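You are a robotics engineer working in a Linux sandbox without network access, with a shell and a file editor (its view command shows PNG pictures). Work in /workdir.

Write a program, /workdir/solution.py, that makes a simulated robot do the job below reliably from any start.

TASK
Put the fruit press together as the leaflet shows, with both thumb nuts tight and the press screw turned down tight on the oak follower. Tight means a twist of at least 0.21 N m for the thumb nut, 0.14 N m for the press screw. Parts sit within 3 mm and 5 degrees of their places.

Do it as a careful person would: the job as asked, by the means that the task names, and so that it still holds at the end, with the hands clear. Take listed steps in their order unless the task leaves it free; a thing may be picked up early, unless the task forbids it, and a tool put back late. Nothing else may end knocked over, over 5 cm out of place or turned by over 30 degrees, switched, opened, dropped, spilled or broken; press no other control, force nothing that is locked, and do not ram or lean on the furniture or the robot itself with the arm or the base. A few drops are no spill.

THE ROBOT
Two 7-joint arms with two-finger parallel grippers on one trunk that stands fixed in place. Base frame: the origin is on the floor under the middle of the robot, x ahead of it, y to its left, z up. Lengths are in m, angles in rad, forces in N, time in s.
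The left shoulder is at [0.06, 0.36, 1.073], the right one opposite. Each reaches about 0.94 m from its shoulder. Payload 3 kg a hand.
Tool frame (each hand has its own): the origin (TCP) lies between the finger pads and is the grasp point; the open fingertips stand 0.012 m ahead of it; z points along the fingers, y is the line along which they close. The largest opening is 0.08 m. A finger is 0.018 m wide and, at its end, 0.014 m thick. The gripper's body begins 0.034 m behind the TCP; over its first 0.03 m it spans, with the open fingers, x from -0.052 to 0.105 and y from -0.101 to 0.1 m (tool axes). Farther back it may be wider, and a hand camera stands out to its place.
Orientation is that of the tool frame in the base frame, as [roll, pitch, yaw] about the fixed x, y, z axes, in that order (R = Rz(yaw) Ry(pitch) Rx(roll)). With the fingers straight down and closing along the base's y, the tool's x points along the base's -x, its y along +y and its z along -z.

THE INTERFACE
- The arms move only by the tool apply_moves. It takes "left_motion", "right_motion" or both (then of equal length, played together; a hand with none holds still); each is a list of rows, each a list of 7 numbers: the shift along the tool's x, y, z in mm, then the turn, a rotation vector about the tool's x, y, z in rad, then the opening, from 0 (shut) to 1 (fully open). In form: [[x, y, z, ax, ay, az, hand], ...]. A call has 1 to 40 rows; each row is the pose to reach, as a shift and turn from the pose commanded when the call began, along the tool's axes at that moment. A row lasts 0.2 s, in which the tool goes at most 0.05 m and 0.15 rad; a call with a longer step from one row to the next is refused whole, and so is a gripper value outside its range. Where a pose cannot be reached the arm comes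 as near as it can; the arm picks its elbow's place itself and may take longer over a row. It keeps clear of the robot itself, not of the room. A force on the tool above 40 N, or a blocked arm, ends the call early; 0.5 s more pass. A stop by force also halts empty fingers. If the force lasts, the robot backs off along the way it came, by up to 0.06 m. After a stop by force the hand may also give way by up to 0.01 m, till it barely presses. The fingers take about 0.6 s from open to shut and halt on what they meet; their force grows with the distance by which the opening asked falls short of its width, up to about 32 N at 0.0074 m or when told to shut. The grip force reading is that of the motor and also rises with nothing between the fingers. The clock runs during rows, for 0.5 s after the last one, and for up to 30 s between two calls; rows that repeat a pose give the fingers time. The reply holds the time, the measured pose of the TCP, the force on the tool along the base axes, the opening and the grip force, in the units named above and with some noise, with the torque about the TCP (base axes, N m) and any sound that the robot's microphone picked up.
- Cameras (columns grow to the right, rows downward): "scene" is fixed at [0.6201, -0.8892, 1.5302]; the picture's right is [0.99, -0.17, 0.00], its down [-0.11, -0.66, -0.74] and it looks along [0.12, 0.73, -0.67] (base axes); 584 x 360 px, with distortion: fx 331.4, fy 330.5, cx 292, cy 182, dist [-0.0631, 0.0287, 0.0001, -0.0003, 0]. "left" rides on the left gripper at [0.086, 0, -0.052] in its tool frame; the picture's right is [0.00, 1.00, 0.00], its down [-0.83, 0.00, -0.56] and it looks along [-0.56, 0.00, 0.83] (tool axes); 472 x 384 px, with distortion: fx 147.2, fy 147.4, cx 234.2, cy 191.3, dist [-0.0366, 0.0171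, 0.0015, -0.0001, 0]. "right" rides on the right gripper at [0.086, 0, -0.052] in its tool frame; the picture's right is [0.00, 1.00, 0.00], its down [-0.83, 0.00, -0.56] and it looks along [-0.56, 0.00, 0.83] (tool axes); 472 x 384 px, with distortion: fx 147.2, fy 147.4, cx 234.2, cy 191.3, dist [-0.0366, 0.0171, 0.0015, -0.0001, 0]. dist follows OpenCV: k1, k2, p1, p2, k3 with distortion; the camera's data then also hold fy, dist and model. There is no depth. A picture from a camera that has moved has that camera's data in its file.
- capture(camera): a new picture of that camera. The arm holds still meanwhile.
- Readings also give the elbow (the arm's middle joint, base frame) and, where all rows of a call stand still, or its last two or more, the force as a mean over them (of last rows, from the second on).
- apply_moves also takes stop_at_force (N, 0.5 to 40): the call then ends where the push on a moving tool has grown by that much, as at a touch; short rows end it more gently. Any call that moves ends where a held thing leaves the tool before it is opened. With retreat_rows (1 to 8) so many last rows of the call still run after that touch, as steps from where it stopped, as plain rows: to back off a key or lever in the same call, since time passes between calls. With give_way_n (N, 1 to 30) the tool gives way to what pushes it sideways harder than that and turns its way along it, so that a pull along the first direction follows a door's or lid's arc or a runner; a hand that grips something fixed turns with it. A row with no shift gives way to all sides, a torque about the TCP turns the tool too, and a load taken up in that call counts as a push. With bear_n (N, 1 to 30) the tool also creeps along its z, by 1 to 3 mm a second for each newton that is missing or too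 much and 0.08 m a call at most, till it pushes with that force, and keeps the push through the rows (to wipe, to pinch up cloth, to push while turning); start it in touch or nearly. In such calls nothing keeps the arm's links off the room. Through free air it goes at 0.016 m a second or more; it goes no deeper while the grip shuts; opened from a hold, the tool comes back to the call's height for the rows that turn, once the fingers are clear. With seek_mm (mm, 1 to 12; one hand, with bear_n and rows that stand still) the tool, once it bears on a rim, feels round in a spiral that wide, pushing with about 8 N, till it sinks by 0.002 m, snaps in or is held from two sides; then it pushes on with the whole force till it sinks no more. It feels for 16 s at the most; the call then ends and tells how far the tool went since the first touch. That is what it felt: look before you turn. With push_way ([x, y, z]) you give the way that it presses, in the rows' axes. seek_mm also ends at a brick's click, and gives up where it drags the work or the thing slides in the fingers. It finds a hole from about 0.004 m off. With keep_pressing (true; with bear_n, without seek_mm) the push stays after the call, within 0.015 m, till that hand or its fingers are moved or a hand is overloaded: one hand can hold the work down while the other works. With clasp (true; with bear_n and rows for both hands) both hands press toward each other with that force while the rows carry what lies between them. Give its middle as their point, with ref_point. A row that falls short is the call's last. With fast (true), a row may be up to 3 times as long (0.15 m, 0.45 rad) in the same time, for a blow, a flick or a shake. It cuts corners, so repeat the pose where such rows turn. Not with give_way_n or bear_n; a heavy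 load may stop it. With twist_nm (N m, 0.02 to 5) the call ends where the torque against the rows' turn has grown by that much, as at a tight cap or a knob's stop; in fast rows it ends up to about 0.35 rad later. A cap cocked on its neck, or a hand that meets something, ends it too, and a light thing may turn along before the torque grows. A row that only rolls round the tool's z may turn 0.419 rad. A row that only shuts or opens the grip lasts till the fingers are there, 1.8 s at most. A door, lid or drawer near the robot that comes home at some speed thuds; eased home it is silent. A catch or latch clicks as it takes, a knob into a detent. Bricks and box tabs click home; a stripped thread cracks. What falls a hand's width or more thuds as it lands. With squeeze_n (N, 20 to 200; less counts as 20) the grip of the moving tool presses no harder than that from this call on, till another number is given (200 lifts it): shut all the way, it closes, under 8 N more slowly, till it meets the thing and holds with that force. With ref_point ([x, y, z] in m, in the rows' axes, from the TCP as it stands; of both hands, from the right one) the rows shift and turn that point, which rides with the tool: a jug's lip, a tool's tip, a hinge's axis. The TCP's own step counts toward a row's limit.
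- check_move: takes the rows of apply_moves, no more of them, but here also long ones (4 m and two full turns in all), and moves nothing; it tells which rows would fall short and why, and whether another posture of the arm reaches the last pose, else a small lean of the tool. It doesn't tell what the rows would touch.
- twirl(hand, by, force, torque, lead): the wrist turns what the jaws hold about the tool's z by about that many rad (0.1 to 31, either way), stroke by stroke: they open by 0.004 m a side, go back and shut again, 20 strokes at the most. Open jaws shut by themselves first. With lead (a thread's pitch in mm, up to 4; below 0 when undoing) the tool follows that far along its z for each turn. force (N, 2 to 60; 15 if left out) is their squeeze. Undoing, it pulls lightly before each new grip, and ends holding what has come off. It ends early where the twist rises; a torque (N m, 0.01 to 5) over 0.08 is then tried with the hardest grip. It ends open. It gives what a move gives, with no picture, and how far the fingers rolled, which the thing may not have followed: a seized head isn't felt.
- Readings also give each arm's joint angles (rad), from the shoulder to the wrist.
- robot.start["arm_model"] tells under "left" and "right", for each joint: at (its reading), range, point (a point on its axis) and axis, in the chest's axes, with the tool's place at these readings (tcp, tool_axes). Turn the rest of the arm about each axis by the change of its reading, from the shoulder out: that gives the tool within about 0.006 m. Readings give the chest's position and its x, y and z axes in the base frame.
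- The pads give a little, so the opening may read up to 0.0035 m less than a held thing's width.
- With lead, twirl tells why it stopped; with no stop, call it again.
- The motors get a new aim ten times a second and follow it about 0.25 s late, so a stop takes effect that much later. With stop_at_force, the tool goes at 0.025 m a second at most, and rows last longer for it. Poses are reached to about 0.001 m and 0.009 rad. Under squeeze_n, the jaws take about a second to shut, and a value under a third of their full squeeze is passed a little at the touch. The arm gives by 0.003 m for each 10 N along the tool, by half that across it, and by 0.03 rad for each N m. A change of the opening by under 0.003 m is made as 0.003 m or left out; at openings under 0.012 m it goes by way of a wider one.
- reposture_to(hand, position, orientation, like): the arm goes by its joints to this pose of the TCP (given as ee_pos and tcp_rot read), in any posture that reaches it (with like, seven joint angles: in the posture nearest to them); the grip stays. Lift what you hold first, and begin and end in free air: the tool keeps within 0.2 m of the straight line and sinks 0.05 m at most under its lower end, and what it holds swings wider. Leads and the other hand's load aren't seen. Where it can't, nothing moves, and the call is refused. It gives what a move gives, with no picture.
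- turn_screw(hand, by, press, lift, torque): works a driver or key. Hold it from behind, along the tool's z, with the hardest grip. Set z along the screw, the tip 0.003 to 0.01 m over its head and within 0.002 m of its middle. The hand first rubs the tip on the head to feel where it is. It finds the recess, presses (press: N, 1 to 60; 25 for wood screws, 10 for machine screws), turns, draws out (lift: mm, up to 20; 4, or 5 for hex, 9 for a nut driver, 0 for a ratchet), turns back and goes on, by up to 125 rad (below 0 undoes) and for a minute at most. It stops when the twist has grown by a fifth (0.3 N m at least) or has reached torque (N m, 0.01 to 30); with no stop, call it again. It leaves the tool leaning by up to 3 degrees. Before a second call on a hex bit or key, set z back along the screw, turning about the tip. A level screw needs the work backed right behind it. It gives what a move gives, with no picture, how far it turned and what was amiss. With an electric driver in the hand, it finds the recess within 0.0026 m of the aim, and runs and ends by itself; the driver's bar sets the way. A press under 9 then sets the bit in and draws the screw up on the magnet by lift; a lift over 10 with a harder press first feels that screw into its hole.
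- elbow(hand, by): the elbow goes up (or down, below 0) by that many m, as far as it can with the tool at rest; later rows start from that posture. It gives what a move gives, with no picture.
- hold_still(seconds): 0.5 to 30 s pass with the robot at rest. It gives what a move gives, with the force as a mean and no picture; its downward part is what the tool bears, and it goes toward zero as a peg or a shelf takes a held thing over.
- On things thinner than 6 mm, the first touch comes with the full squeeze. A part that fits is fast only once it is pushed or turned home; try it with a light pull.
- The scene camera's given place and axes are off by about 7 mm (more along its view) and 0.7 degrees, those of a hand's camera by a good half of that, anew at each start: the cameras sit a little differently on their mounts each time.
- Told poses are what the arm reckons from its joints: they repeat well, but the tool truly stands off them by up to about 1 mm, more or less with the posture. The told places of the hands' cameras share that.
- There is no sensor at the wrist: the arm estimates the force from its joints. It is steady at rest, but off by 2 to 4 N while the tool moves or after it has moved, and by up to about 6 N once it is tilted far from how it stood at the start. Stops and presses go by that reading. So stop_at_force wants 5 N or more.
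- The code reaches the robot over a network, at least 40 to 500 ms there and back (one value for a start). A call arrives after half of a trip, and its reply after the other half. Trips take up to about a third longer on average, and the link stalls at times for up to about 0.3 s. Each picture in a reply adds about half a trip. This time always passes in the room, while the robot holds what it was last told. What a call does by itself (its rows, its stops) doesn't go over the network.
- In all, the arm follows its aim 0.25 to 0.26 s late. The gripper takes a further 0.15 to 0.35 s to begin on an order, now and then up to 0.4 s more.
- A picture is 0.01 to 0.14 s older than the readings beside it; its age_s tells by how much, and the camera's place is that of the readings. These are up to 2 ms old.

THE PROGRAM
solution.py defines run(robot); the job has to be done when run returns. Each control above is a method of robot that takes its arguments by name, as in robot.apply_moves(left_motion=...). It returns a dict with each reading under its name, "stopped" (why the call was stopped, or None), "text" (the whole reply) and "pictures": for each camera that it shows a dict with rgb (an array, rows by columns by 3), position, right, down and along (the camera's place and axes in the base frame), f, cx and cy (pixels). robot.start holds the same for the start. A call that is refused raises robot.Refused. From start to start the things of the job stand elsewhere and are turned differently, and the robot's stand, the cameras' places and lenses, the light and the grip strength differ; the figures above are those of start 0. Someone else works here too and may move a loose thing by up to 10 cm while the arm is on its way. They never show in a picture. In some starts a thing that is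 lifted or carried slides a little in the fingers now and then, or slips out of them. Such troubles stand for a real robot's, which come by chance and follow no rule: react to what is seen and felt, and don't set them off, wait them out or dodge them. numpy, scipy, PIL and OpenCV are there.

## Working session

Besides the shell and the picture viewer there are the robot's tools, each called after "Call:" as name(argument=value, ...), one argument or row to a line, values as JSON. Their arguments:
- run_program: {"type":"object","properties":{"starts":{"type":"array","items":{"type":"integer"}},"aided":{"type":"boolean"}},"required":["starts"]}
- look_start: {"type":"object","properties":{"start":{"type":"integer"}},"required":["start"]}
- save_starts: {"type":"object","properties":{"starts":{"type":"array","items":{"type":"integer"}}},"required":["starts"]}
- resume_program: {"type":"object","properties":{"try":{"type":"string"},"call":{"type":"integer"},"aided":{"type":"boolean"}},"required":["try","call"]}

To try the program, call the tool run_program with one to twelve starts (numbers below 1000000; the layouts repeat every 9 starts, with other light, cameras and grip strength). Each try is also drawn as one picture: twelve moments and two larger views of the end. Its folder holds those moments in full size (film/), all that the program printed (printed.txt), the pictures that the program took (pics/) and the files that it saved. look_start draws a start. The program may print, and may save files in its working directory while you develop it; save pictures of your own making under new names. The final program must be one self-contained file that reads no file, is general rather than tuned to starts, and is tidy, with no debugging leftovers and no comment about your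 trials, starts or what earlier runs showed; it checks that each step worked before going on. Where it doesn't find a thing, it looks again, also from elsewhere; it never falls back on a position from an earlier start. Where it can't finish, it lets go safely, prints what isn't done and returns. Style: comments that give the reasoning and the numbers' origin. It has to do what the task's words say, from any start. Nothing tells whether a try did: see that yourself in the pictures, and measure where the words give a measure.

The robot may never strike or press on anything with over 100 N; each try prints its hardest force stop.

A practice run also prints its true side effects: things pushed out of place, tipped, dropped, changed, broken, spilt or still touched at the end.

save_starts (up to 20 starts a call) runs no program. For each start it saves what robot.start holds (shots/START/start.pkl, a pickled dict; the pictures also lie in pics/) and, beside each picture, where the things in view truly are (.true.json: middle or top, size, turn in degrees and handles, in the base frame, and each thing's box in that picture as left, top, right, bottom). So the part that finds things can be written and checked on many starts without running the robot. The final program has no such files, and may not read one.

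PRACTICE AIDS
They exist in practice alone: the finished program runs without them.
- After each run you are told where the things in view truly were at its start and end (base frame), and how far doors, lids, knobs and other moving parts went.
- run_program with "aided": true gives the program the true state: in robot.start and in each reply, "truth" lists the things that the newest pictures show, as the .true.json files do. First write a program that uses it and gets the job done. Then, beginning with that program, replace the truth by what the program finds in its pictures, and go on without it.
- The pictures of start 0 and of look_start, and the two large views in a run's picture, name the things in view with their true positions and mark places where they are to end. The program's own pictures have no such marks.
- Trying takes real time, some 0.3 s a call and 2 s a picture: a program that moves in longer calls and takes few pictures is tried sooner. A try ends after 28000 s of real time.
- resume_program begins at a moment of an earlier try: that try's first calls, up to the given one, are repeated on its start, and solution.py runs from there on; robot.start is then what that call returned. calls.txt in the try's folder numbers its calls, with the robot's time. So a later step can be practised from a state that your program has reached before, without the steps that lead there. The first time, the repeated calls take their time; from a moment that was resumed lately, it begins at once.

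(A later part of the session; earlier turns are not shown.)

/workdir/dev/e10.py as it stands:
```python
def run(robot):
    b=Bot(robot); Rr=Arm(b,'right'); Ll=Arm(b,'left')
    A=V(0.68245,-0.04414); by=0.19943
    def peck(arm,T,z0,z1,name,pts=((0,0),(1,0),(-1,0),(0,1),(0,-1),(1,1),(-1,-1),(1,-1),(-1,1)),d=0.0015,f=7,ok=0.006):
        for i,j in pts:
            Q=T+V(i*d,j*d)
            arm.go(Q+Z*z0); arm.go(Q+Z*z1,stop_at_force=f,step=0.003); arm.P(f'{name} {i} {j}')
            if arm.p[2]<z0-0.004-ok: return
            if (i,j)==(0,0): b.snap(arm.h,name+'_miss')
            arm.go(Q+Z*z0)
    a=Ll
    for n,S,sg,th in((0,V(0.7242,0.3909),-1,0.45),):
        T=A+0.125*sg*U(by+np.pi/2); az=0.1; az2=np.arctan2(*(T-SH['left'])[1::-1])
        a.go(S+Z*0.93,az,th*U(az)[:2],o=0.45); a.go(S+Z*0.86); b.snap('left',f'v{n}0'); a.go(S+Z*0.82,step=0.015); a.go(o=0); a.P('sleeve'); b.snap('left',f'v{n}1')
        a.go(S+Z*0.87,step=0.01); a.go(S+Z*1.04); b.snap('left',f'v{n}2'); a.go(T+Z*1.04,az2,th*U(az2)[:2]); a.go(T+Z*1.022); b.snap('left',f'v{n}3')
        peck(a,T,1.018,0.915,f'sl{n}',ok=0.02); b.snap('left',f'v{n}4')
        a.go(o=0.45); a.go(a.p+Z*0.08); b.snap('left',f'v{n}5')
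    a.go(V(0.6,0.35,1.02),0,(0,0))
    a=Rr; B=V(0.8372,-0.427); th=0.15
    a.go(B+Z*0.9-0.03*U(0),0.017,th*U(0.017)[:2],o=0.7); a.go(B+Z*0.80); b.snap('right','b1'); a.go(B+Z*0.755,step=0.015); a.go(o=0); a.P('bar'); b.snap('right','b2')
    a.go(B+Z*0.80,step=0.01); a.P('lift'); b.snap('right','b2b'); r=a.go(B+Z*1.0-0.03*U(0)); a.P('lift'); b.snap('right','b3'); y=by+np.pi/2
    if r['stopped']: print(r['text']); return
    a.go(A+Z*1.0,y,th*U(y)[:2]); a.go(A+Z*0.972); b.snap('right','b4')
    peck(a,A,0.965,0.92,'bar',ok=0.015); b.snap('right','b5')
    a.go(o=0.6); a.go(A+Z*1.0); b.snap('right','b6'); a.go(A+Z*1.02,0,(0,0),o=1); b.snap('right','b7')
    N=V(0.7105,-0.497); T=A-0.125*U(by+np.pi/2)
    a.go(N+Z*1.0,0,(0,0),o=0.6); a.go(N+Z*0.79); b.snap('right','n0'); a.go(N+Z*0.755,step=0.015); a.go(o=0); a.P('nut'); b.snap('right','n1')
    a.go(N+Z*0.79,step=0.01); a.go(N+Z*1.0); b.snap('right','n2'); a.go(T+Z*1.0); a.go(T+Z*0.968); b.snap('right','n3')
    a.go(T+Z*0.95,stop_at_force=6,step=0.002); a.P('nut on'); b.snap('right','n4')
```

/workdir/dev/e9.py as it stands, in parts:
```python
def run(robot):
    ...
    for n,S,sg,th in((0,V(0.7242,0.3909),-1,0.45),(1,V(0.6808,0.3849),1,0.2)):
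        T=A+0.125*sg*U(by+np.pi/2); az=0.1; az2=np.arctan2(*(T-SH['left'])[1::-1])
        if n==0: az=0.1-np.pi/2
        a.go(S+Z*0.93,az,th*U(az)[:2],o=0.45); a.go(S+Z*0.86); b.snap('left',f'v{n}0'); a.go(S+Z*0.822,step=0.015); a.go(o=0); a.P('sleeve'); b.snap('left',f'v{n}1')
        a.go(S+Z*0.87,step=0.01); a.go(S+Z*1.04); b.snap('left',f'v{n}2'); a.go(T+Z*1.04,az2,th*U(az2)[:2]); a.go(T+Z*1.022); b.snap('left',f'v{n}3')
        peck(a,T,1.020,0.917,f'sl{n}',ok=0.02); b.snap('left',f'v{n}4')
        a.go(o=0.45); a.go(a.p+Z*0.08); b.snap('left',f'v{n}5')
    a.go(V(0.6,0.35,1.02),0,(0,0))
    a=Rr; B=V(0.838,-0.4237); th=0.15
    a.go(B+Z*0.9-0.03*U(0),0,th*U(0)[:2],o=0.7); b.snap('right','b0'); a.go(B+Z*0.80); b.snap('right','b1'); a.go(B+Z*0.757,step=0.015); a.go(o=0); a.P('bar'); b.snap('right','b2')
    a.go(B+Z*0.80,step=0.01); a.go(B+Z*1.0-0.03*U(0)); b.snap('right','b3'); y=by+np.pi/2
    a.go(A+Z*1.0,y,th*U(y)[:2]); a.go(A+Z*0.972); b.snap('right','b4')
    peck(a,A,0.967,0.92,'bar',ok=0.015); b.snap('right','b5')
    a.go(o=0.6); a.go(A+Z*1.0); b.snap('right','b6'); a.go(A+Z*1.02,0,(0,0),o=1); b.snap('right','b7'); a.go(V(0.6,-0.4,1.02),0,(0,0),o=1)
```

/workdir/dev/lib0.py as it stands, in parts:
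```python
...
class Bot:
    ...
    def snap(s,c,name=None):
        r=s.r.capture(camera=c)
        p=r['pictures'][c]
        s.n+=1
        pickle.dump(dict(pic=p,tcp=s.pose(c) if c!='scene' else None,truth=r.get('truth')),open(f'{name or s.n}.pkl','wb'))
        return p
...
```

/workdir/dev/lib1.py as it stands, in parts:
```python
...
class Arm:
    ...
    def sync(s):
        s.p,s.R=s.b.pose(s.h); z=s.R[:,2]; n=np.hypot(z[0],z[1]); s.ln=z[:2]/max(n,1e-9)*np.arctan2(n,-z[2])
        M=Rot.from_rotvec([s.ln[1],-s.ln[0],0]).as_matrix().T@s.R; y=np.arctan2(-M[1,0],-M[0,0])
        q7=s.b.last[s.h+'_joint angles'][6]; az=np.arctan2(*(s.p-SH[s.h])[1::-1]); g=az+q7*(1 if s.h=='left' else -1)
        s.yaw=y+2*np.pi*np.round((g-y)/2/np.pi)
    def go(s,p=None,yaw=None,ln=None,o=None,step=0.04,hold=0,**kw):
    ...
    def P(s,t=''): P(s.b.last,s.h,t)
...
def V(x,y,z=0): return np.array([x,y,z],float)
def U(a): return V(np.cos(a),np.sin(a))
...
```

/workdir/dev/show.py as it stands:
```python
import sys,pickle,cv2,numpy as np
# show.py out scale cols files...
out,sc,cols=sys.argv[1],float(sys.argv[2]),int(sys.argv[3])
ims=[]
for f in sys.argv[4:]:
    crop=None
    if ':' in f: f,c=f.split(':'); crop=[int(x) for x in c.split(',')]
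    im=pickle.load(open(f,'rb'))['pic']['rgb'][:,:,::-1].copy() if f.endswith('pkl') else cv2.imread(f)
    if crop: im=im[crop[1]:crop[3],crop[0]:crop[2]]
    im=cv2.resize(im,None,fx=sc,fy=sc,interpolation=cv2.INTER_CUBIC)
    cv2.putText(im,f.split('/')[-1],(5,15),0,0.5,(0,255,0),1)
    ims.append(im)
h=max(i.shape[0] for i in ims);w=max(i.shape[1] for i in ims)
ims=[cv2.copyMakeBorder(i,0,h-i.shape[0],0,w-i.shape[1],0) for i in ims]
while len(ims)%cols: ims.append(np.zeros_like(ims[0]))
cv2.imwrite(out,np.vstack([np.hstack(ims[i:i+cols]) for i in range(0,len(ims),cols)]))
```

```bash
cd /workdir; r=runs/015_start0; python dev/show.py tmp/a.png 1.7 4 $r/{v00,v03,v04,v05,b1,b2,b2b,b3,n0,n1,n3,n4}.pkl:100,60,370,300;  tail -44 $r/calls.txt | tr '\n' ';'
```

```text
269 457.8 s apply_moves;270 458.0 s capture;271 459.0 s apply_moves;272 466.6 s apply_moves;273 466.8 s capture;274 468.1 s apply_moves;275 469.2 s apply_moves;276 469.3 s capture;277 472.9 s apply_moves;278 474.9 s apply_moves;279 476.3 s apply_moves;280 476.5 s capture;281 477.7 s apply_moves;282 479.0 s apply_moves;283 479.1 s capture;284 480.3 s apply_moves;285 480.4 s capture;286 482.4 s apply_moves;287 482.5 s capture;288 484.5 s apply_moves;289 486.5 s apply_moves;290 486.7 s capture;291 487.6 s apply_moves;292 491.3 s apply_moves;293 491.4 s capture;294 492.8 s apply_moves;295 493.9 s apply_moves;296 494.0 s capture;297 496.1 s apply_moves;298 496.4 s capture;299 499.7 s apply_moves;300 501.6 s apply_moves;301 501.8 s capture;302 503.1 s apply_moves;303 504.9 s apply_moves;304 505.0 s capture;305 506.5 s apply_moves;306 508.4 s apply_moves;307 508.6 s capture;308 511.1 s apply_moves;309 512.1 s apply_moves;310 512.3 s capture;311 515.1 s apply_moves;312 515.2 s capture;
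```

View /workdir/tmp/a.png

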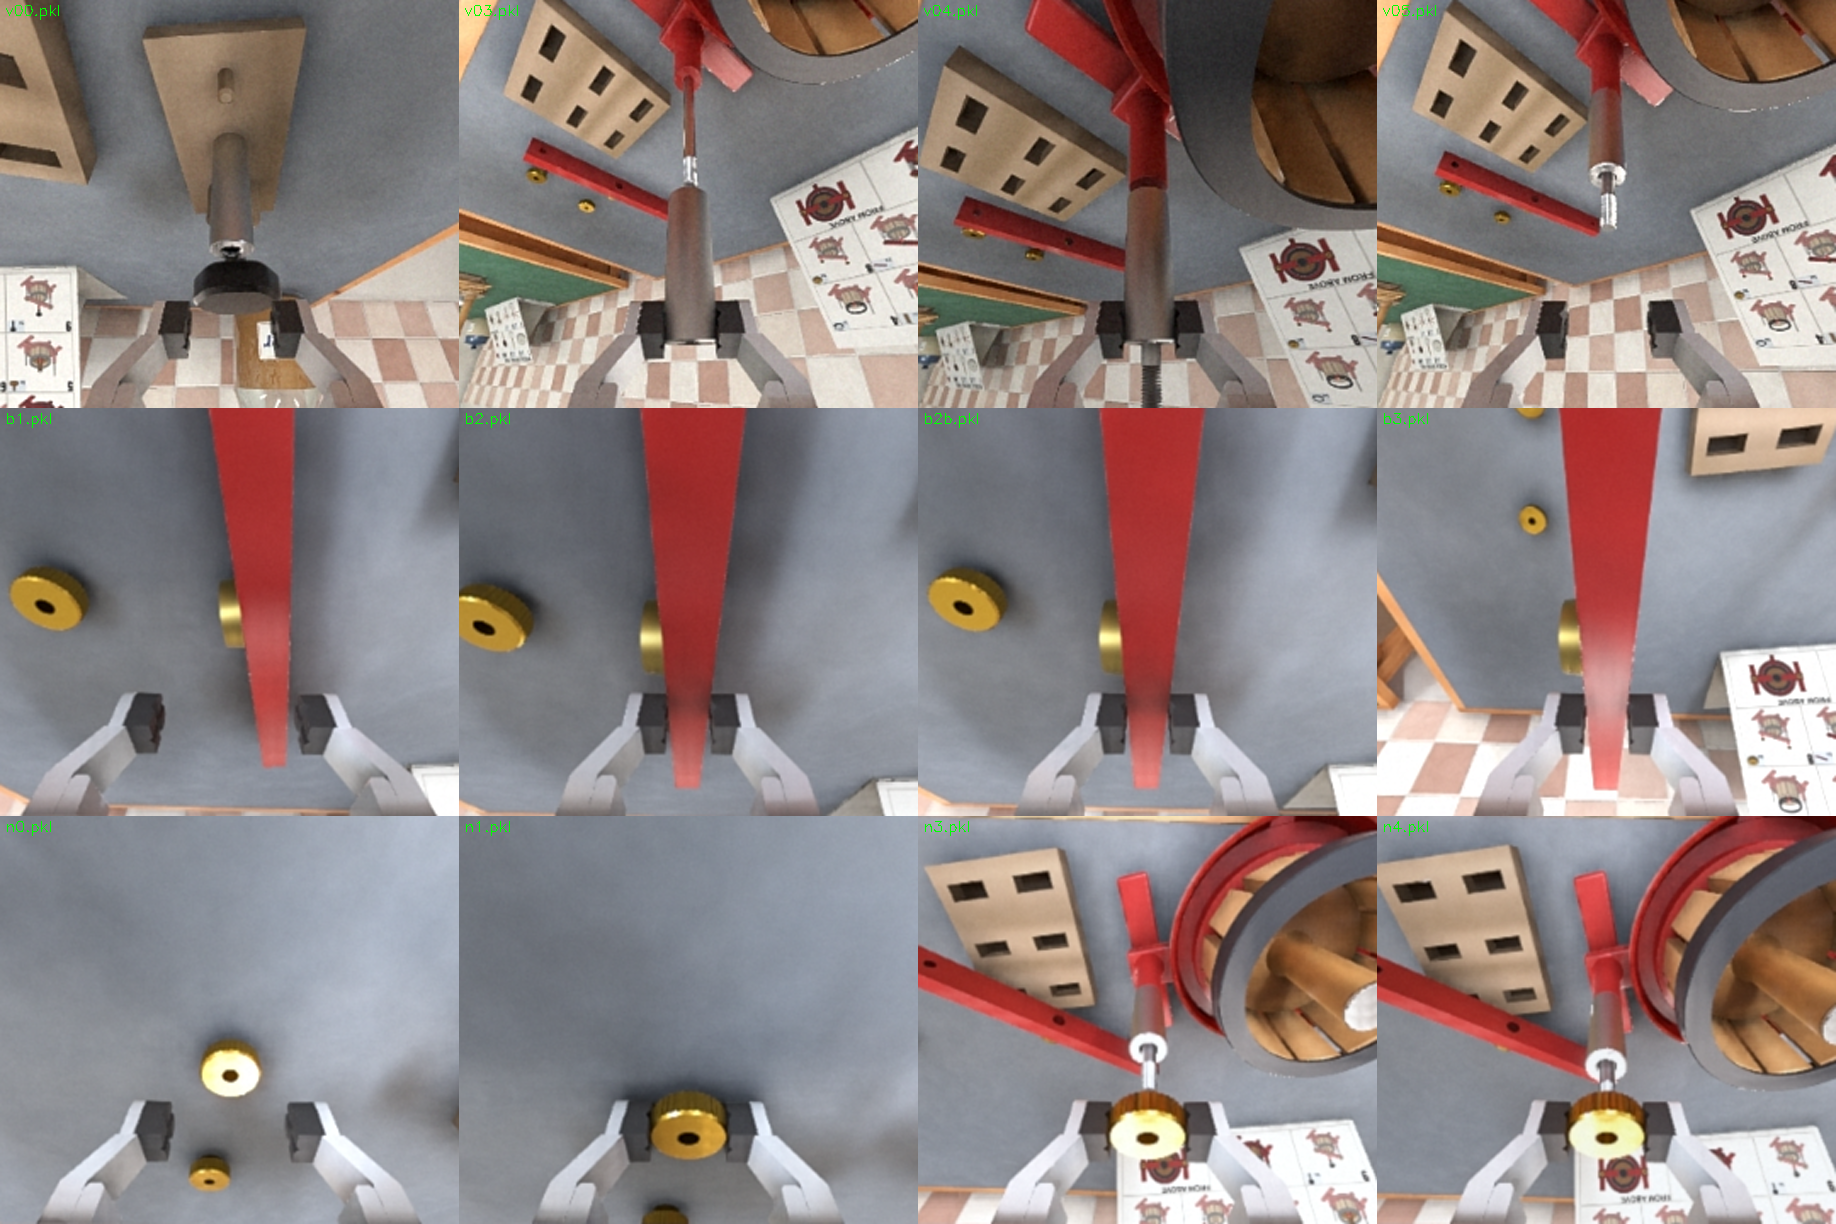

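```bash
cd /workdir; python - <<'E'
s=open('dev/e10.py').read()
s=s.replace("B=V(0.8372,-0.427)","B=V(0.838,-0.4237)").replace("0.017,th*U(0.017)","0,th*U(0)")
s+='''    a.go(o=0.5); a.go(a.p+Z*0.03); b.snap('right','n5'); a.go(a.p-Z*0.03)
    for i in range(3):
        r=b.last=robot.twirl(hand='right',by=20,force=20,torque=0.3,lead=1.25); a.P('twirl'); print(r['text'][:200],'...',r['text'][-500:]); b.snap('right',f'n6{i}')
        if r['stopped']: break
'''
open('dev/e11.py','w').write(s)
E
cat dev/lib0.py dev/lib1.py dev/e11.py > solution.py
```

```text
(no output)
```

Call:
resume_program(
  try="014_start0",
  call=236,
)

```text
start 0: the program ran to its end; ended at 692 s after 64 calls; force stops 1, the hardest at 56 N; side effects: none; picture: runs/016_start0/film.png
truly, at the start (base frame, m): press base middle [0.753, -0.043, 0.843], turned -81.0 degrees; pierced drain disc middle [0.91, 0.425, 0.748], turned -96.0 degrees; basket stave middle [0.627, 0.289, 0.8], turned -99.0 degrees; basket stave middle [0.616, 0.228, 0.8], turned -99.0 degrees; basket stave middle [0.678, 0.281, 0.8], turned -99.0 degrees; basket stave middle [0.668, 0.22, 0.8], turned -99.0 degrees; basket stave middle [0.729, 0.272, 0.8], turned -99.0 degrees; basket stave middle [0.719, 0.211, 0.8], turned -99.0 degrees; basket stave middle [0.631, -0.271, 0.8], turned -84.0 degrees; basket stave middle [0.638, -0.333, 0.8], turned -84.0 degrees; basket stave middle [0.683, -0.266, 0.8], turned -84.0 degrees; basket stave middle [0.689, -0.327, 0.8], turned -84.0 degrees; basket stave middle [0.734, -0.26, 0.8], turned -84.0 degrees; black hoop middle [0.88, 0.216, 0.75], turned -91.0 degrees; oak follower middle [0.87, -0.297, 0.799], turned -83.0 degrees; red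 crossbar middle [0.838, -0.424, 0.753], turned 0.0 degrees
truly, at the end (base frame, m): press base middle [0.668, -0.047, 0.843], turned -79.0 degrees; basket stave middle [0.631, -0.004, 0.822], turned -128.0 degrees; basket stave middle [0.66, 0.018, 0.822], turned 20.0 degrees; basket stave middle [0.617, -0.039, 0.822], turned -95.0 degrees; basket stave middle [0.73, 0.002, 0.822], turned -46.0 degrees; basket stave middle [0.624, -0.075, 0.822], turned -63.0 degrees; basket stave middle [0.698, 0.02, 0.822], turned -13.0 degrees; basket stave middle [0.744, -0.069, 0.822], turned -112.0 degrees; basket stave middle [0.686, -0.11, 0.822], turned -177.0 degrees; basket stave middle [0.72, -0.097, 0.823], turned -144.0 degrees; basket stave middle [0.747, -0.032, 0.822], turned -79.0 degrees; basket stave middle [0.65, -0.102, 0.822], turned 150.0 degrees; black hoop middle [0.683, -0.044, 0.868], turned -105.0 degrees; oak follower middle [0.682, -0.044, 0.847], turned -71.0 degrees; red crossbar middle [0.682, -0.045, 0.925], turned 101.0 degrees; spacer sleeve middle [0.657, 0.078, 0.876], turned -111.0 degrees
orce on the tool changed by as much as was asked; the
twirl 547.9 [0.7075, -0.1664, 0.9493] [-3.136, -0.007, 1.567] [0.3, 0.3, 0.7] [-0.03, -0.15, 0.14] 0.0455 0.0 
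time: 547.9
left_ee_pos: [0.6005, 0.3502, 1.0213]
left_tcp_rot: [3.141, -0.002, -3.14]
left_wrist_force: [-0.3, 0.8, 0.2]
left_mean force: [-0.33, 0.8, 0.23]
left_ft_torque: [-0.01, 0.03, 0.07]
left_g ... 0.1664, 0.9493]
right_tcp_rot: [-3.136, -0.007, 1.567]
right_wrist_force: [0.3, 0.3, 0.7]
right_mean force: [0.22, 0.27, 0.76]
right_ft_torque: [-0.03, -0.15, 0.14]
right_gripper_width: 0.0455
right_finger_force: 0.0
right_joint angles: [0.454, 0.518, -0.192, 1.667, 0.126, 0.97, 1.789]
right_elbow: [0.2711, -0.2748, 1.307]
chest position: [0.0001, -0.0003, 1.073]
chest axes: [[1.0, 0.0, 0.0], [0.0, 1.0, 0.0], [0.0, 0.0, 1.0]]
stops so far: 1, the hardest at 56 N
fingers rolled: 17.279
strokes: 7
twirl 612.5 [0.7075, -0.1665, 0.9455] [3.138, -0.005, 1.555] [1.1, -0.2, 0.1] [0.09, -0.01, 0.19] 0.0455 0.1 
time: 612.5
left_ee_pos: [0.6005, 0.3502, 1.0213]
left_tcp_rot: [3.141, -0.002, -3.14]
left_wrist_force: [0.8, 1.6, 1.1]
left_mean force: [0.67, 1.72, 1.01]
left_ft_torque: [-0.1, 0.16, 0.04]
left_gri ... 0.1665, 0.9455]
right_tcp_rot: [3.138, -0.005, 1.555]
right_wrist_force: [1.1, -0.2, 0.1]
right_mean force: [1.09, -0.16, 0.07]
right_ft_torque: [0.09, -0.01, 0.19]
right_gripper_width: 0.0455
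right_finger_force: 0.1
right_joint angles: [0.459, 0.52, -0.195, 1.679, 0.124, 0.949, 1.803]
right_elbow: [0.2708, -0.2742, 1.307]
chest position: [0.0001, -0.0003, 1.073]
chest axes: [[1.0, 0.0, 0.0], [0.0, 1.0, 0.0], [0.0, 0.0, 1.0]]
stops so far: 1, the hardest at 56 N
fingers rolled: 15.708
strokes: 6
twirl 691.5 [0.7066, -0.1671, 0.9447] [3.138, 0.007, -2.77] [1.1, -0.4, 1.2] [0.07, 0.0, 0.19] 0.0462 0.0 
time: 691.5
left_ee_pos: [0.6005, 0.3503, 1.0213]
left_tcp_rot: [3.141, -0.002, -3.14]
left_wrist_force: [0.3, 1.1, 1.1]
left_mean force: [0.25, 1.08, 1.16]
left_ft_torque: [-0.14, 0.08, 0.11]
left_gr ... -0.1671, 0.9447]
right_tcp_rot: [3.138, 0.007, -2.77]
right_wrist_force: [1.1, -0.4, 1.2]
right_mean force: [1.12, -0.36, 1.23]
right_ft_torque: [0.07, 0.0, 0.19]
right_gripper_width: 0.0462
right_finger_force: 0.0
right_joint angles: [0.183, 0.511, 0.122, 1.688, -0.068, 0.939, -0.042]
right_elbow: [0.2799, -0.3089, 1.309]
chest position: [0.0001, -0.0003, 1.073]
chest axes: [[1.0, 0.0, 0.0], [0.0, 1.0, 0.0], [0.0, 0.0, 1.0]]
stops so far: 1, the hardest at 56 N
fingers rolled: 13.614
strokes: 8
```

```bash
cd /workdir; r=runs/016_start0; grep -v -E '^(left|right|chest|stops)' $r/printed.txt | cut -c1-220;  python dev/show.py tmp/a.png 1.7 4 $r/{b3,b4,b5,b6,b7,n3,n4,n5,n60,n61,n62}.pkl:100,60,370,300;  tail -14 $r/calls.txt | tr '\n' ';'
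```

```text
sleeve 411.8 [0.7241, 0.3916, 0.8202] [3.141, 0.451, -3.039] [1.7, 1.6, 1.6] [-0.02, 0.48, 0.09] 0.0218 32.3 
OFF [ 0.707 -0.167  1.04 ] [0.0024 0.001  0.0001] 0.675
OFF [ 0.707 -0.167  1.022] [0.002  0.0005 0.    ] 0.672
OFF [ 0.707 -0.167  1.018] [ 0.0023  0.0002 -0.0008] 0.672
sl0 0 0 425.4 [0.7083, -0.1666, 0.9705] [-3.14, 0.445, 2.461] [-1.4, 1.3, 0.6] [-0.22, 0.31, 0.1] 0.0218 32.4 stopped in row 18 (left hand): the force on the tool changed by as much as was asked; the 
OFF [ 0.707 -0.167  0.97 ] [0.0024 0.0001 0.0008] 0.667
OFF [ 0.707 -0.167  1.05 ] [0.0024 0.0008 0.0006] 0.677
OFF [ 0.838 -0.424  0.8  ] [-0.0003 -0.0021  0.0019] 0.668
bar 439.9 [0.8377, -0.4253, 0.755] [-3.14, 0.15, 3.14] [1.6, 1.1, -1.2] [0.0, 0.23, 0.18] 0.034 32.4 
lift 441.8 [0.8377, -0.4251, 0.7999] [-3.14, 0.148, 3.142] [1.6, 0.1, -4.9] [0.02, 0.06, 0.16] 0.034 31.2 
lift 443.9 [0.8074, -0.4246, 0.9996] [-3.14, 0.148, -3.14] [2.5, 0.0, -5.4] [0.05, 0.12, 0.23] 0.034 32.3 
bar 0 0 453.5 [0.6825, -0.0452, 0.927] [3.14, 0.15, -1.37] [1.5, -1.0, -1.7] [0.08, -0.01, 0.18] 0.034 31.9 stopped in row 15 (right hand): the force on the tool changed by as much as was asked; the
nut 468.3 [0.7103, -0.4986, 0.7554] [-3.138, 0.0, -3.141] [1.6, -1.5, 0.1] [0.2, 0.0, 0.18] 0.0294 32.1 
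nut on 478.5 [0.7075, -0.1669, 0.9528] [3.141, 0.001, -3.14] [1.5, 2.3, 0.5] [0.09, -0.12, 0.23] 0.0294 31.6 stopped in row 10 (right hand): the force on the tool changed by as much as was asked; the
twirl 547.9 [0.7075, -0.1664, 0.9493] [-3.136, -0.007, 1.567] [0.3, 0.3, 0.7] [-0.03, -0.15, 0.14] 0.0455 0.0 
time: 547.9
fingers rolled: 17.279
strokes: 7
twirl 612.5 [0.7075, -0.1665, 0.9455] [3.138, -0.005, 1.555] [1.1, -0.2, 0.1] [0.09, -0.01, 0.19] 0.0455 0.1 
time: 612.5
fingers rolled: 15.708
strokes: 6
twirl 691.5 [0.7066, -0.1671, 0.9447] [3.138, 0.007, -2.77] [1.1, -0.4, 1.2] [0.07, 0.0, 0.19] 0.0462 0.0 
time: 691.5
fingers rolled: 13.614
strokes: 8
287 475.6 s apply_moves;288 475.7 s capture;289 478.5 s apply_moves;290 478.6 s capture;291 480.0 s apply_moves;292 480.8 s apply_moves;293 481.0 s capture;294 482.1 s apply_moves;295 547.9 s twirl;296 548.0 s capture;297 612.5 s twirl;298 612.7 s capture;299 691.5 s twirl;300 691.7 s capture;
```

View /workdir/tmp/a.png

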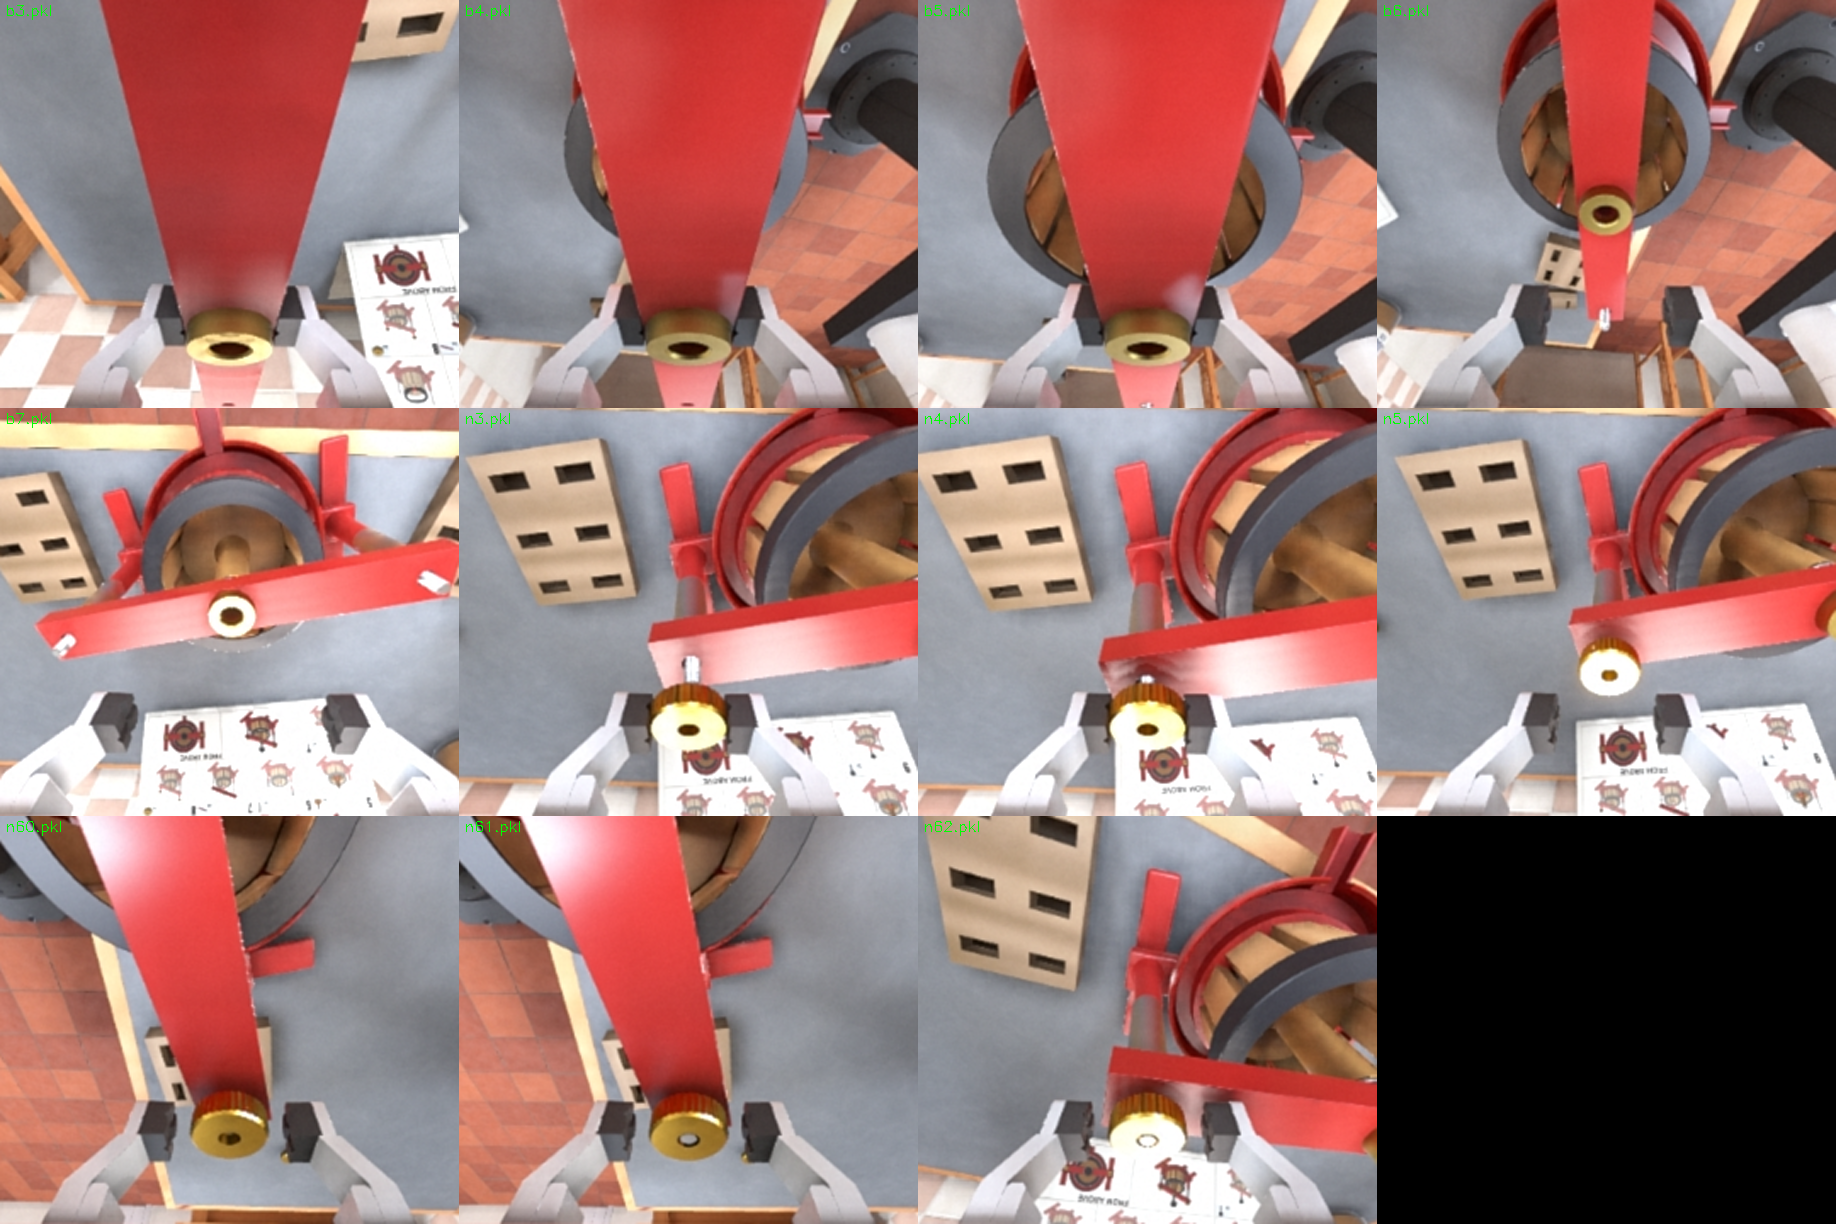

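```bash
cd /workdir; cat > dev/e12.py <<'E'
def run(robot):
    b=Bot(robot); Rr=Arm(b,'right'); Ll=Arm(b,'left')
    A=V(0.68245,-0.04414); by=0.19943
    def tw(a,**k):
        r=b.last=robot.twirl(hand=a.h,**k); a.P('twirl'); print({x:r[x] for x in r if not x.startswith(('left','right','chest','text','pic'))}, r['text'].split('chest axes')[1][50:]); a.sync(); a.o=r[a.h+'_gripper_width']/0.08; return r
    a=Rr
    tw(a,by=6,force=30,torque=0.3,lead=1.25)
    a.go(o=0); a.P('grip')
    for t in(0.15,0.25,0.3):
        y0=a.yaw
        r=a.go(yaw=a.yaw-0.03); a.P('t'); r=a.go(yaw=a.yaw-0.03); a.P('t')
    a.go(o=0.6); a.go(a.p+Z*0.05); a.go(a.p,0,(0,0))
    N=V(0.8145,-0.5117); T=A+0.125*U(by+np.pi/2); th=0.45; az=-0.2; az2=0.63
    a.go(N+Z*1.0,az,th*U(az)[:2],o=0.6); a.go(N+Z*0.79); b.snap('right','n0'); a.go(N+Z*0.756,step=0.015); a.go(o=0); a.P('nut'); b.snap('right','n1')
    a.go(N+Z*0.79,step=0.01); a.go(N+Z*1.0); b.snap('right','n2'); a.go(T+Z*1.0,az2,th*U(az2)[:2]); a.go(T+Z*0.968); b.snap('right','n3')
    a.go(T+Z*0.95,stop_at_force=6,step=0.002); a.P('nut on'); b.snap('right','n4')
    a.go(o=0.5); a.go(a.p+Z*0.05); b.snap('right','n5'); a.go(V(0.6,-0.4,1.02),0,(0,0))
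    a=Ll; S=V(0.772,0.3977)
    a.go(S+Z*0.95,0,(0,0),o=1); a.go(S+Z*0.89); b.snap('left','c0'); a.go(S+Z*0.87,-1.57); b.snap('left','c1');  a.go(S+Z*0.87,0); a.go(S+Z*0.832,step=0.015); a.go(o=0); a.P('screw'); b.snap('left','c2')
    a.go(S+Z*0.88,step=0.01); a.go(S+Z*1.06); b.snap('left','c3'); a.go(A+Z*1.06,-0.6); a.go(A+Z*1.04); b.snap('left','c4')
    a.go(A+Z*0.98,stop_at_force=6,step=0.003); a.P('screw on'); b.snap('left','c5')
    tw(a,by=20,force=20,torque=0.22,lead=3); b.snap('left','c6')
E
cat dev/lib0.py dev/lib1.py dev/e12.py > solution.py
```

```text
(no output)
```

Call:
resume_program(
  try="016_start0",
  call=300,
)

```text
start 0: the program ran to its end; ended at 789 s after 48 calls; force stops 0; side effects: none; picture: runs/017_start0/film.png
truly, at the start (base frame, m): press base middle [0.753, -0.043, 0.843], turned -81.0 degrees; pierced drain disc middle [0.91, 0.425, 0.748], turned -96.0 degrees; basket stave middle [0.627, 0.289, 0.8], turned -99.0 degrees; basket stave middle [0.616, 0.228, 0.8], turned -99.0 degrees; basket stave middle [0.678, 0.281, 0.8], turned -99.0 degrees; basket stave middle [0.668, 0.22, 0.8], turned -99.0 degrees; basket stave middle [0.729, 0.272, 0.8], turned -99.0 degrees; basket stave middle [0.719, 0.211, 0.8], turned -99.0 degrees; basket stave middle [0.631, -0.271, 0.8], turned -84.0 degrees; basket stave middle [0.638, -0.333, 0.8], turned -84.0 degrees; basket stave middle [0.683, -0.266, 0.8], turned -84.0 degrees; basket stave middle [0.689, -0.327, 0.8], turned -84.0 degrees; basket stave middle [0.734, -0.26, 0.8], turned -84.0 degrees; black hoop middle [0.88, 0.216, 0.75], turned -91.0 degrees; oak follower middle [0.87, -0.297, 0.799], turned -83.0 degrees; red crossbar middle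 [0.838, -0.424, 0.753], turned 0.0 degrees
truly, at the end (base frame, m): press base middle [0.668, -0.047, 0.843], turned -79.0 degrees; basket stave middle [0.631, -0.004, 0.822], turned -128.0 degrees; basket stave middle [0.66, 0.018, 0.822], turned 20.0 degrees; basket stave middle [0.617, -0.039, 0.822], turned -95.0 degrees; basket stave middle [0.73, 0.002, 0.822], turned -46.0 degrees; basket stave middle [0.624, -0.075, 0.822], turned -63.0 degrees; basket stave middle [0.698, 0.02, 0.822], turned -13.0 degrees; basket stave middle [0.744, -0.068, 0.822], turned -111.0 degrees; basket stave middle [0.686, -0.11, 0.822], turned -177.0 degrees; basket stave middle [0.721, -0.097, 0.823], turned -144.0 degrees; basket stave middle [0.747, -0.031, 0.822], turned -78.0 degrees; basket stave middle [0.65, -0.102, 0.822], turned 150.0 degrees; black hoop middle [0.683, -0.044, 0.868], turned -105.0 degrees; oak follower middle [0.682, -0.044, 0.847], turned -71.0 degrees; red crossbar middle [0.683, -0.045, 0.925], turned 102.0 degrees; spacer sleeve middle [0.707, -0.168, 0.876], turned -123.0 degrees
twirl 662.5 [0.7075, -0.1665, 0.9469] [3.141, -0.009, 2.051] [0.4, -0.3, -0.3] [0.09, -0.15, 0.16] 0.0446 0.1 the twist at the wrist rose to the torque asked for
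{'stopped': 'the twist at the wrist rose to the torque asked for', 'time': 662.5, 'stops so far': '1, the hardest at 56 N', 'fingers rolled': 0.017, 'strokes': 2} 0]]
stops so far: 1, the hardest at 56 N
fingers rolled: 0.017
strokes: 2
stopped: the twist at the wrist rose to the torque asked for
grip 664.2 [0.7075, -0.1665, 0.9469] [3.141, -0.009, 2.049] [-1.7, -0.8, 1.0] [0.07, -0.29, 0.07] 0.0287 31.6 
t 665.1 [0.7074, -0.1664, 0.9469] [3.141, -0.009, 2.032] [0.2, 0.1, -0.3] [-0.01, -0.19, 0.47] 0.0287 31.6 
t 666.0 [0.7075, -0.1664, 0.9469] [3.141, -0.008, 2.007] [-1.0, -0.1, 0.6] [-0.08, -0.08, 0.53] 0.0287 31.7 
t 666.8 [0.7075, -0.1664, 0.9469] [3.142, -0.009, 1.976] [-0.2, -0.2, 0.3] [-0.06, -0.08, 0.64] 0.0287 32.4 
t 667.7 [0.7075, -0.1663, 0.9468] [3.142, -0.009, 1.95] [-0.9, -0.4, 0.0] [0.04, -0.17, 0.62] 0.0287 32.0 
t 668.5 [0.7074, -0.1661, 0.9468] [3.142, -0.009, 1.918] [1.3, -0.3, -0.6] [0.06, -0.2, 0.54] 0.0287 31.9 
t 669.4 [0.7074, -0.166, 0.9468] [-3.141, -0.009, 1.886] [0.7, -0.2, -0.5] [-0.03, 0.16, 0.6] 0.029 31.8 
nut 682.1 [0.8145, -0.5115, 0.7567] [-3.14, 0.45, 2.944] [1.1, 0.2, -1.4] [-0.01, -0.04, 0.18] 0.029 32.0 
nut on 693.5 [0.6577, 0.078, 0.9541] [-3.138, 0.45, -2.512] [3.1, 0.0, -2.1] [0.0, 0.06, 0.27] 0.0287 30.5 stopped in row 9 (right hand): the force on the tool changed by as much as was asked; the 
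screw 713.1 [0.7718, 0.3982, 0.8323] [-3.137, 0.003, -3.14] [0.4, 1.0, 1.6] [-0.04, 0.13, 0.32] 0.0518 31.7 
screw on 724.0 [0.6834, -0.0441, 1.0159] [-3.138, 0.0, 2.543] [0.5, -0.1, 0.9] [-0.07, -0.02, 0.25] 0.0508 29.4 stopped in row 11 (left hand): the force on the tool changed by as much as was asked; the 
twirl 788.4 [0.6828, -0.0448, 1.0069] [3.135, -0.003, -0.955] [-0.3, -0.2, 0.2] [-0.1, 0.07, 0.23] 0.0653 0.0 
{'stopped': None, 'time': 788.4, 'stops so far': '1, the hardest at 56 N', 'fingers rolled': 19.199, 'strokes': 7} 0]]
stops so far: 1, the hardest at 56 N
fingers rolled: 19.199
strokes: 7
```

```bash
cd /workdir; r=runs/017_start0; cut -c1-330 $r/printed.txt;  python dev/show.py tmp/a.png 1.7 4 $r/{n0,n1,n3,n4,n5,c0,c1,c2,c3,c4,c5,c6}.pkl:100,60,370,300;  tail -4 $r/calls.txt | tr '\n' ';'
```

```text
twirl 662.5 [0.7075, -0.1665, 0.9469] [3.141, -0.009, 2.051] [0.4, -0.3, -0.3] [0.09, -0.15, 0.16] 0.0446 0.1 the twist at the wrist rose to the torque asked for
{'stopped': 'the twist at the wrist rose to the torque asked for', 'time': 662.5, 'stops so far': '1, the hardest at 56 N', 'fingers rolled': 0.017, 'strokes': 2} 0]]
stops so far: 1, the hardest at 56 N
fingers rolled: 0.017
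strokes: 2
stopped: the twist at the wrist rose to the torque asked for
grip 664.2 [0.7075, -0.1665, 0.9469] [3.141, -0.009, 2.049] [-1.7, -0.8, 1.0] [0.07, -0.29, 0.07] 0.0287 31.6 
t 665.1 [0.7074, -0.1664, 0.9469] [3.141, -0.009, 2.032] [0.2, 0.1, -0.3] [-0.01, -0.19, 0.47] 0.0287 31.6 
t 666.0 [0.7075, -0.1664, 0.9469] [3.141, -0.008, 2.007] [-1.0, -0.1, 0.6] [-0.08, -0.08, 0.53] 0.0287 31.7 
t 666.8 [0.7075, -0.1664, 0.9469] [3.142, -0.009, 1.976] [-0.2, -0.2, 0.3] [-0.06, -0.08, 0.64] 0.0287 32.4 
t 667.7 [0.7075, -0.1663, 0.9468] [3.142, -0.009, 1.95] [-0.9, -0.4, 0.0] [0.04, -0.17, 0.62] 0.0287 32.0 
t 668.5 [0.7074, -0.1661, 0.9468] [3.142, -0.009, 1.918] [1.3, -0.3, -0.6] [0.06, -0.2, 0.54] 0.0287 31.9 
t 669.4 [0.7074, -0.166, 0.9468] [-3.141, -0.009, 1.886] [0.7, -0.2, -0.5] [-0.03, 0.16, 0.6] 0.029 31.8 
nut 682.1 [0.8145, -0.5115, 0.7567] [-3.14, 0.45, 2.944] [1.1, 0.2, -1.4] [-0.01, -0.04, 0.18] 0.029 32.0 
nut on 693.5 [0.6577, 0.078, 0.9541] [-3.138, 0.45, -2.512] [3.1, 0.0, -2.1] [0.0, 0.06, 0.27] 0.0287 30.5 stopped in row 9 (right hand): the force on the tool changed by as much as was asked; the 
screw 713.1 [0.7718, 0.3982, 0.8323] [-3.137, 0.003, -3.14] [0.4, 1.0, 1.6] [-0.04, 0.13, 0.32] 0.0518 31.7 
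screw on 724.0 [0.6834, -0.0441, 1.0159] [-3.138, 0.0, 2.543] [0.5, -0.1, 0.9] [-0.07, -0.02, 0.25] 0.0508 29.4 stopped in row 11 (left hand): the force on the tool changed by as much as was asked; the 
twirl 788.4 [0.6828, -0.0448, 1.0069] [3.135, -0.003, -0.955] [-0.3, -0.2, 0.2] [-0.1, 0.07, 0.23] 0.0653 0.0 
{'stopped': None, 'time': 788.4, 'stops so far': '1, the hardest at 56 N', 'fingers rolled': 19.199, 'strokes': 7} 0]]
stops so far: 1, the hardest at 56 N
fingers rolled: 19.199
strokes: 7
345 724.0 s apply_moves;346 724.1 s capture;347 788.4 s twirl;348 788.5 s capture;
```

View /workdir/tmp/a.png

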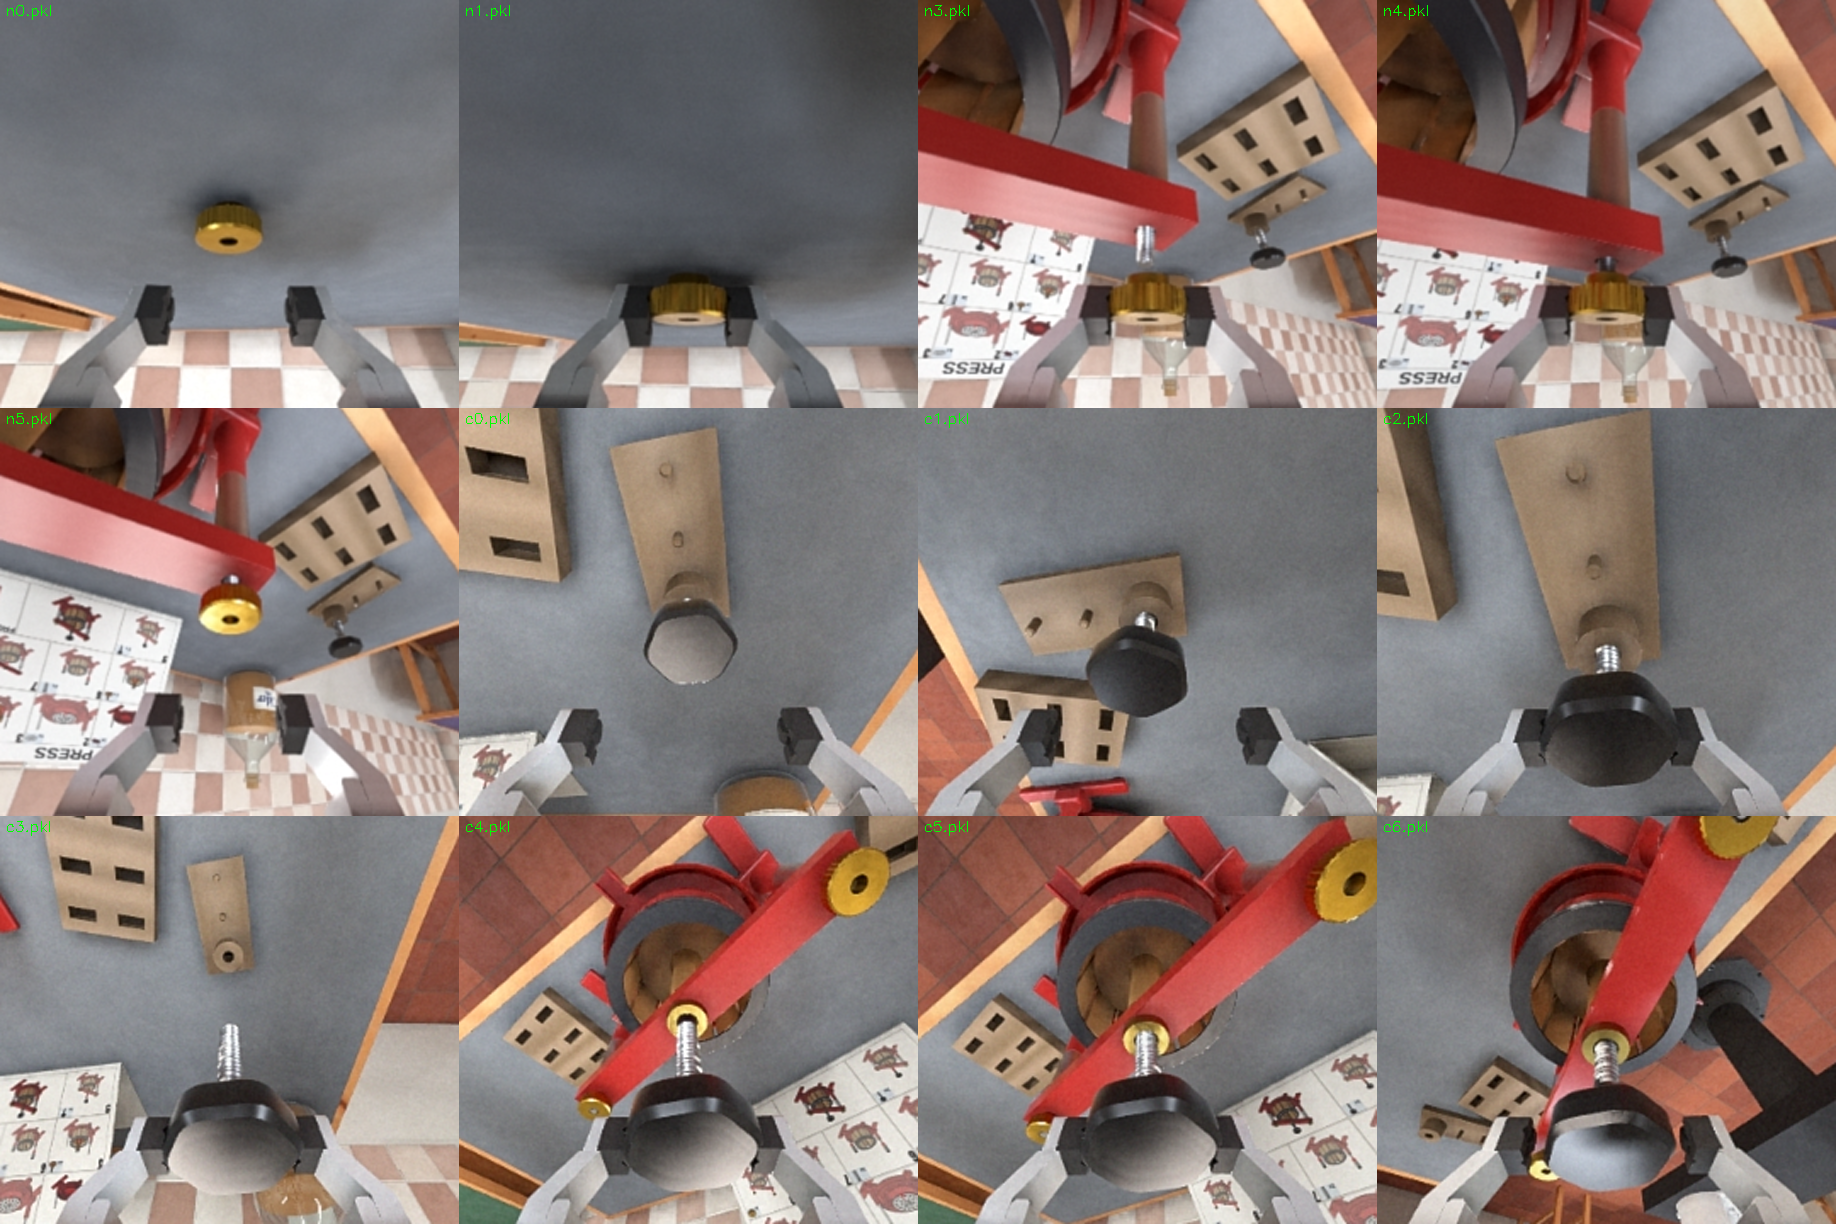

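```bash
cd /workdir; cat > dev/e13.py <<'E'
def run(robot):
    b=Bot(robot); Rr=Arm(b,'right'); Ll=Arm(b,'left')
    A=V(0.68245,-0.04414); by=0.19943
    def tw(a,**k):
        r=b.last=robot.twirl(hand=a.h,**k); a.P('twirl'); print({x:r[x] for x in r if not x.startswith(('left','right','chest','text','pic'))}); a.sync(); a.o=r[a.h+'_gripper_width']/0.08; return r
    a=Ll
    for i in range(5):
        r=tw(a,by=20,force=20,torque=0.22,lead=3); b.snap('left',f'c7{i}')
        if r['stopped']: break
    r=tw(a,by=3,force=20,torque=0.22,lead=3)
    a.go(o=1); a.go(a.p+Z*0.05)
    for i,(d,y) in enumerate([((-0.02,0.02),0),((-0.03,0.05),-1.0),((-0.05,0.12),-1.57)]):
        a.go(A+V(*d)+Z*1.05,y,(0,0)); b.snap('left',f'e{i}')
    a.go(A+V(-0.1,0.1)+Z*1.05,-0.7,0.0*U(0)[:2]); a.go(A+V(-0.1,0.1)+Z*0.93,-0.7,0.5*U(-0.7)[:2]); b.snap('left','e3')
    a.go(A+V(-0.1,0.1)+Z*1.05,-0.7,(0,0))
E
cat dev/lib0.py dev/lib1.py dev/e13.py > solution.py
```

```text
(no output)
```

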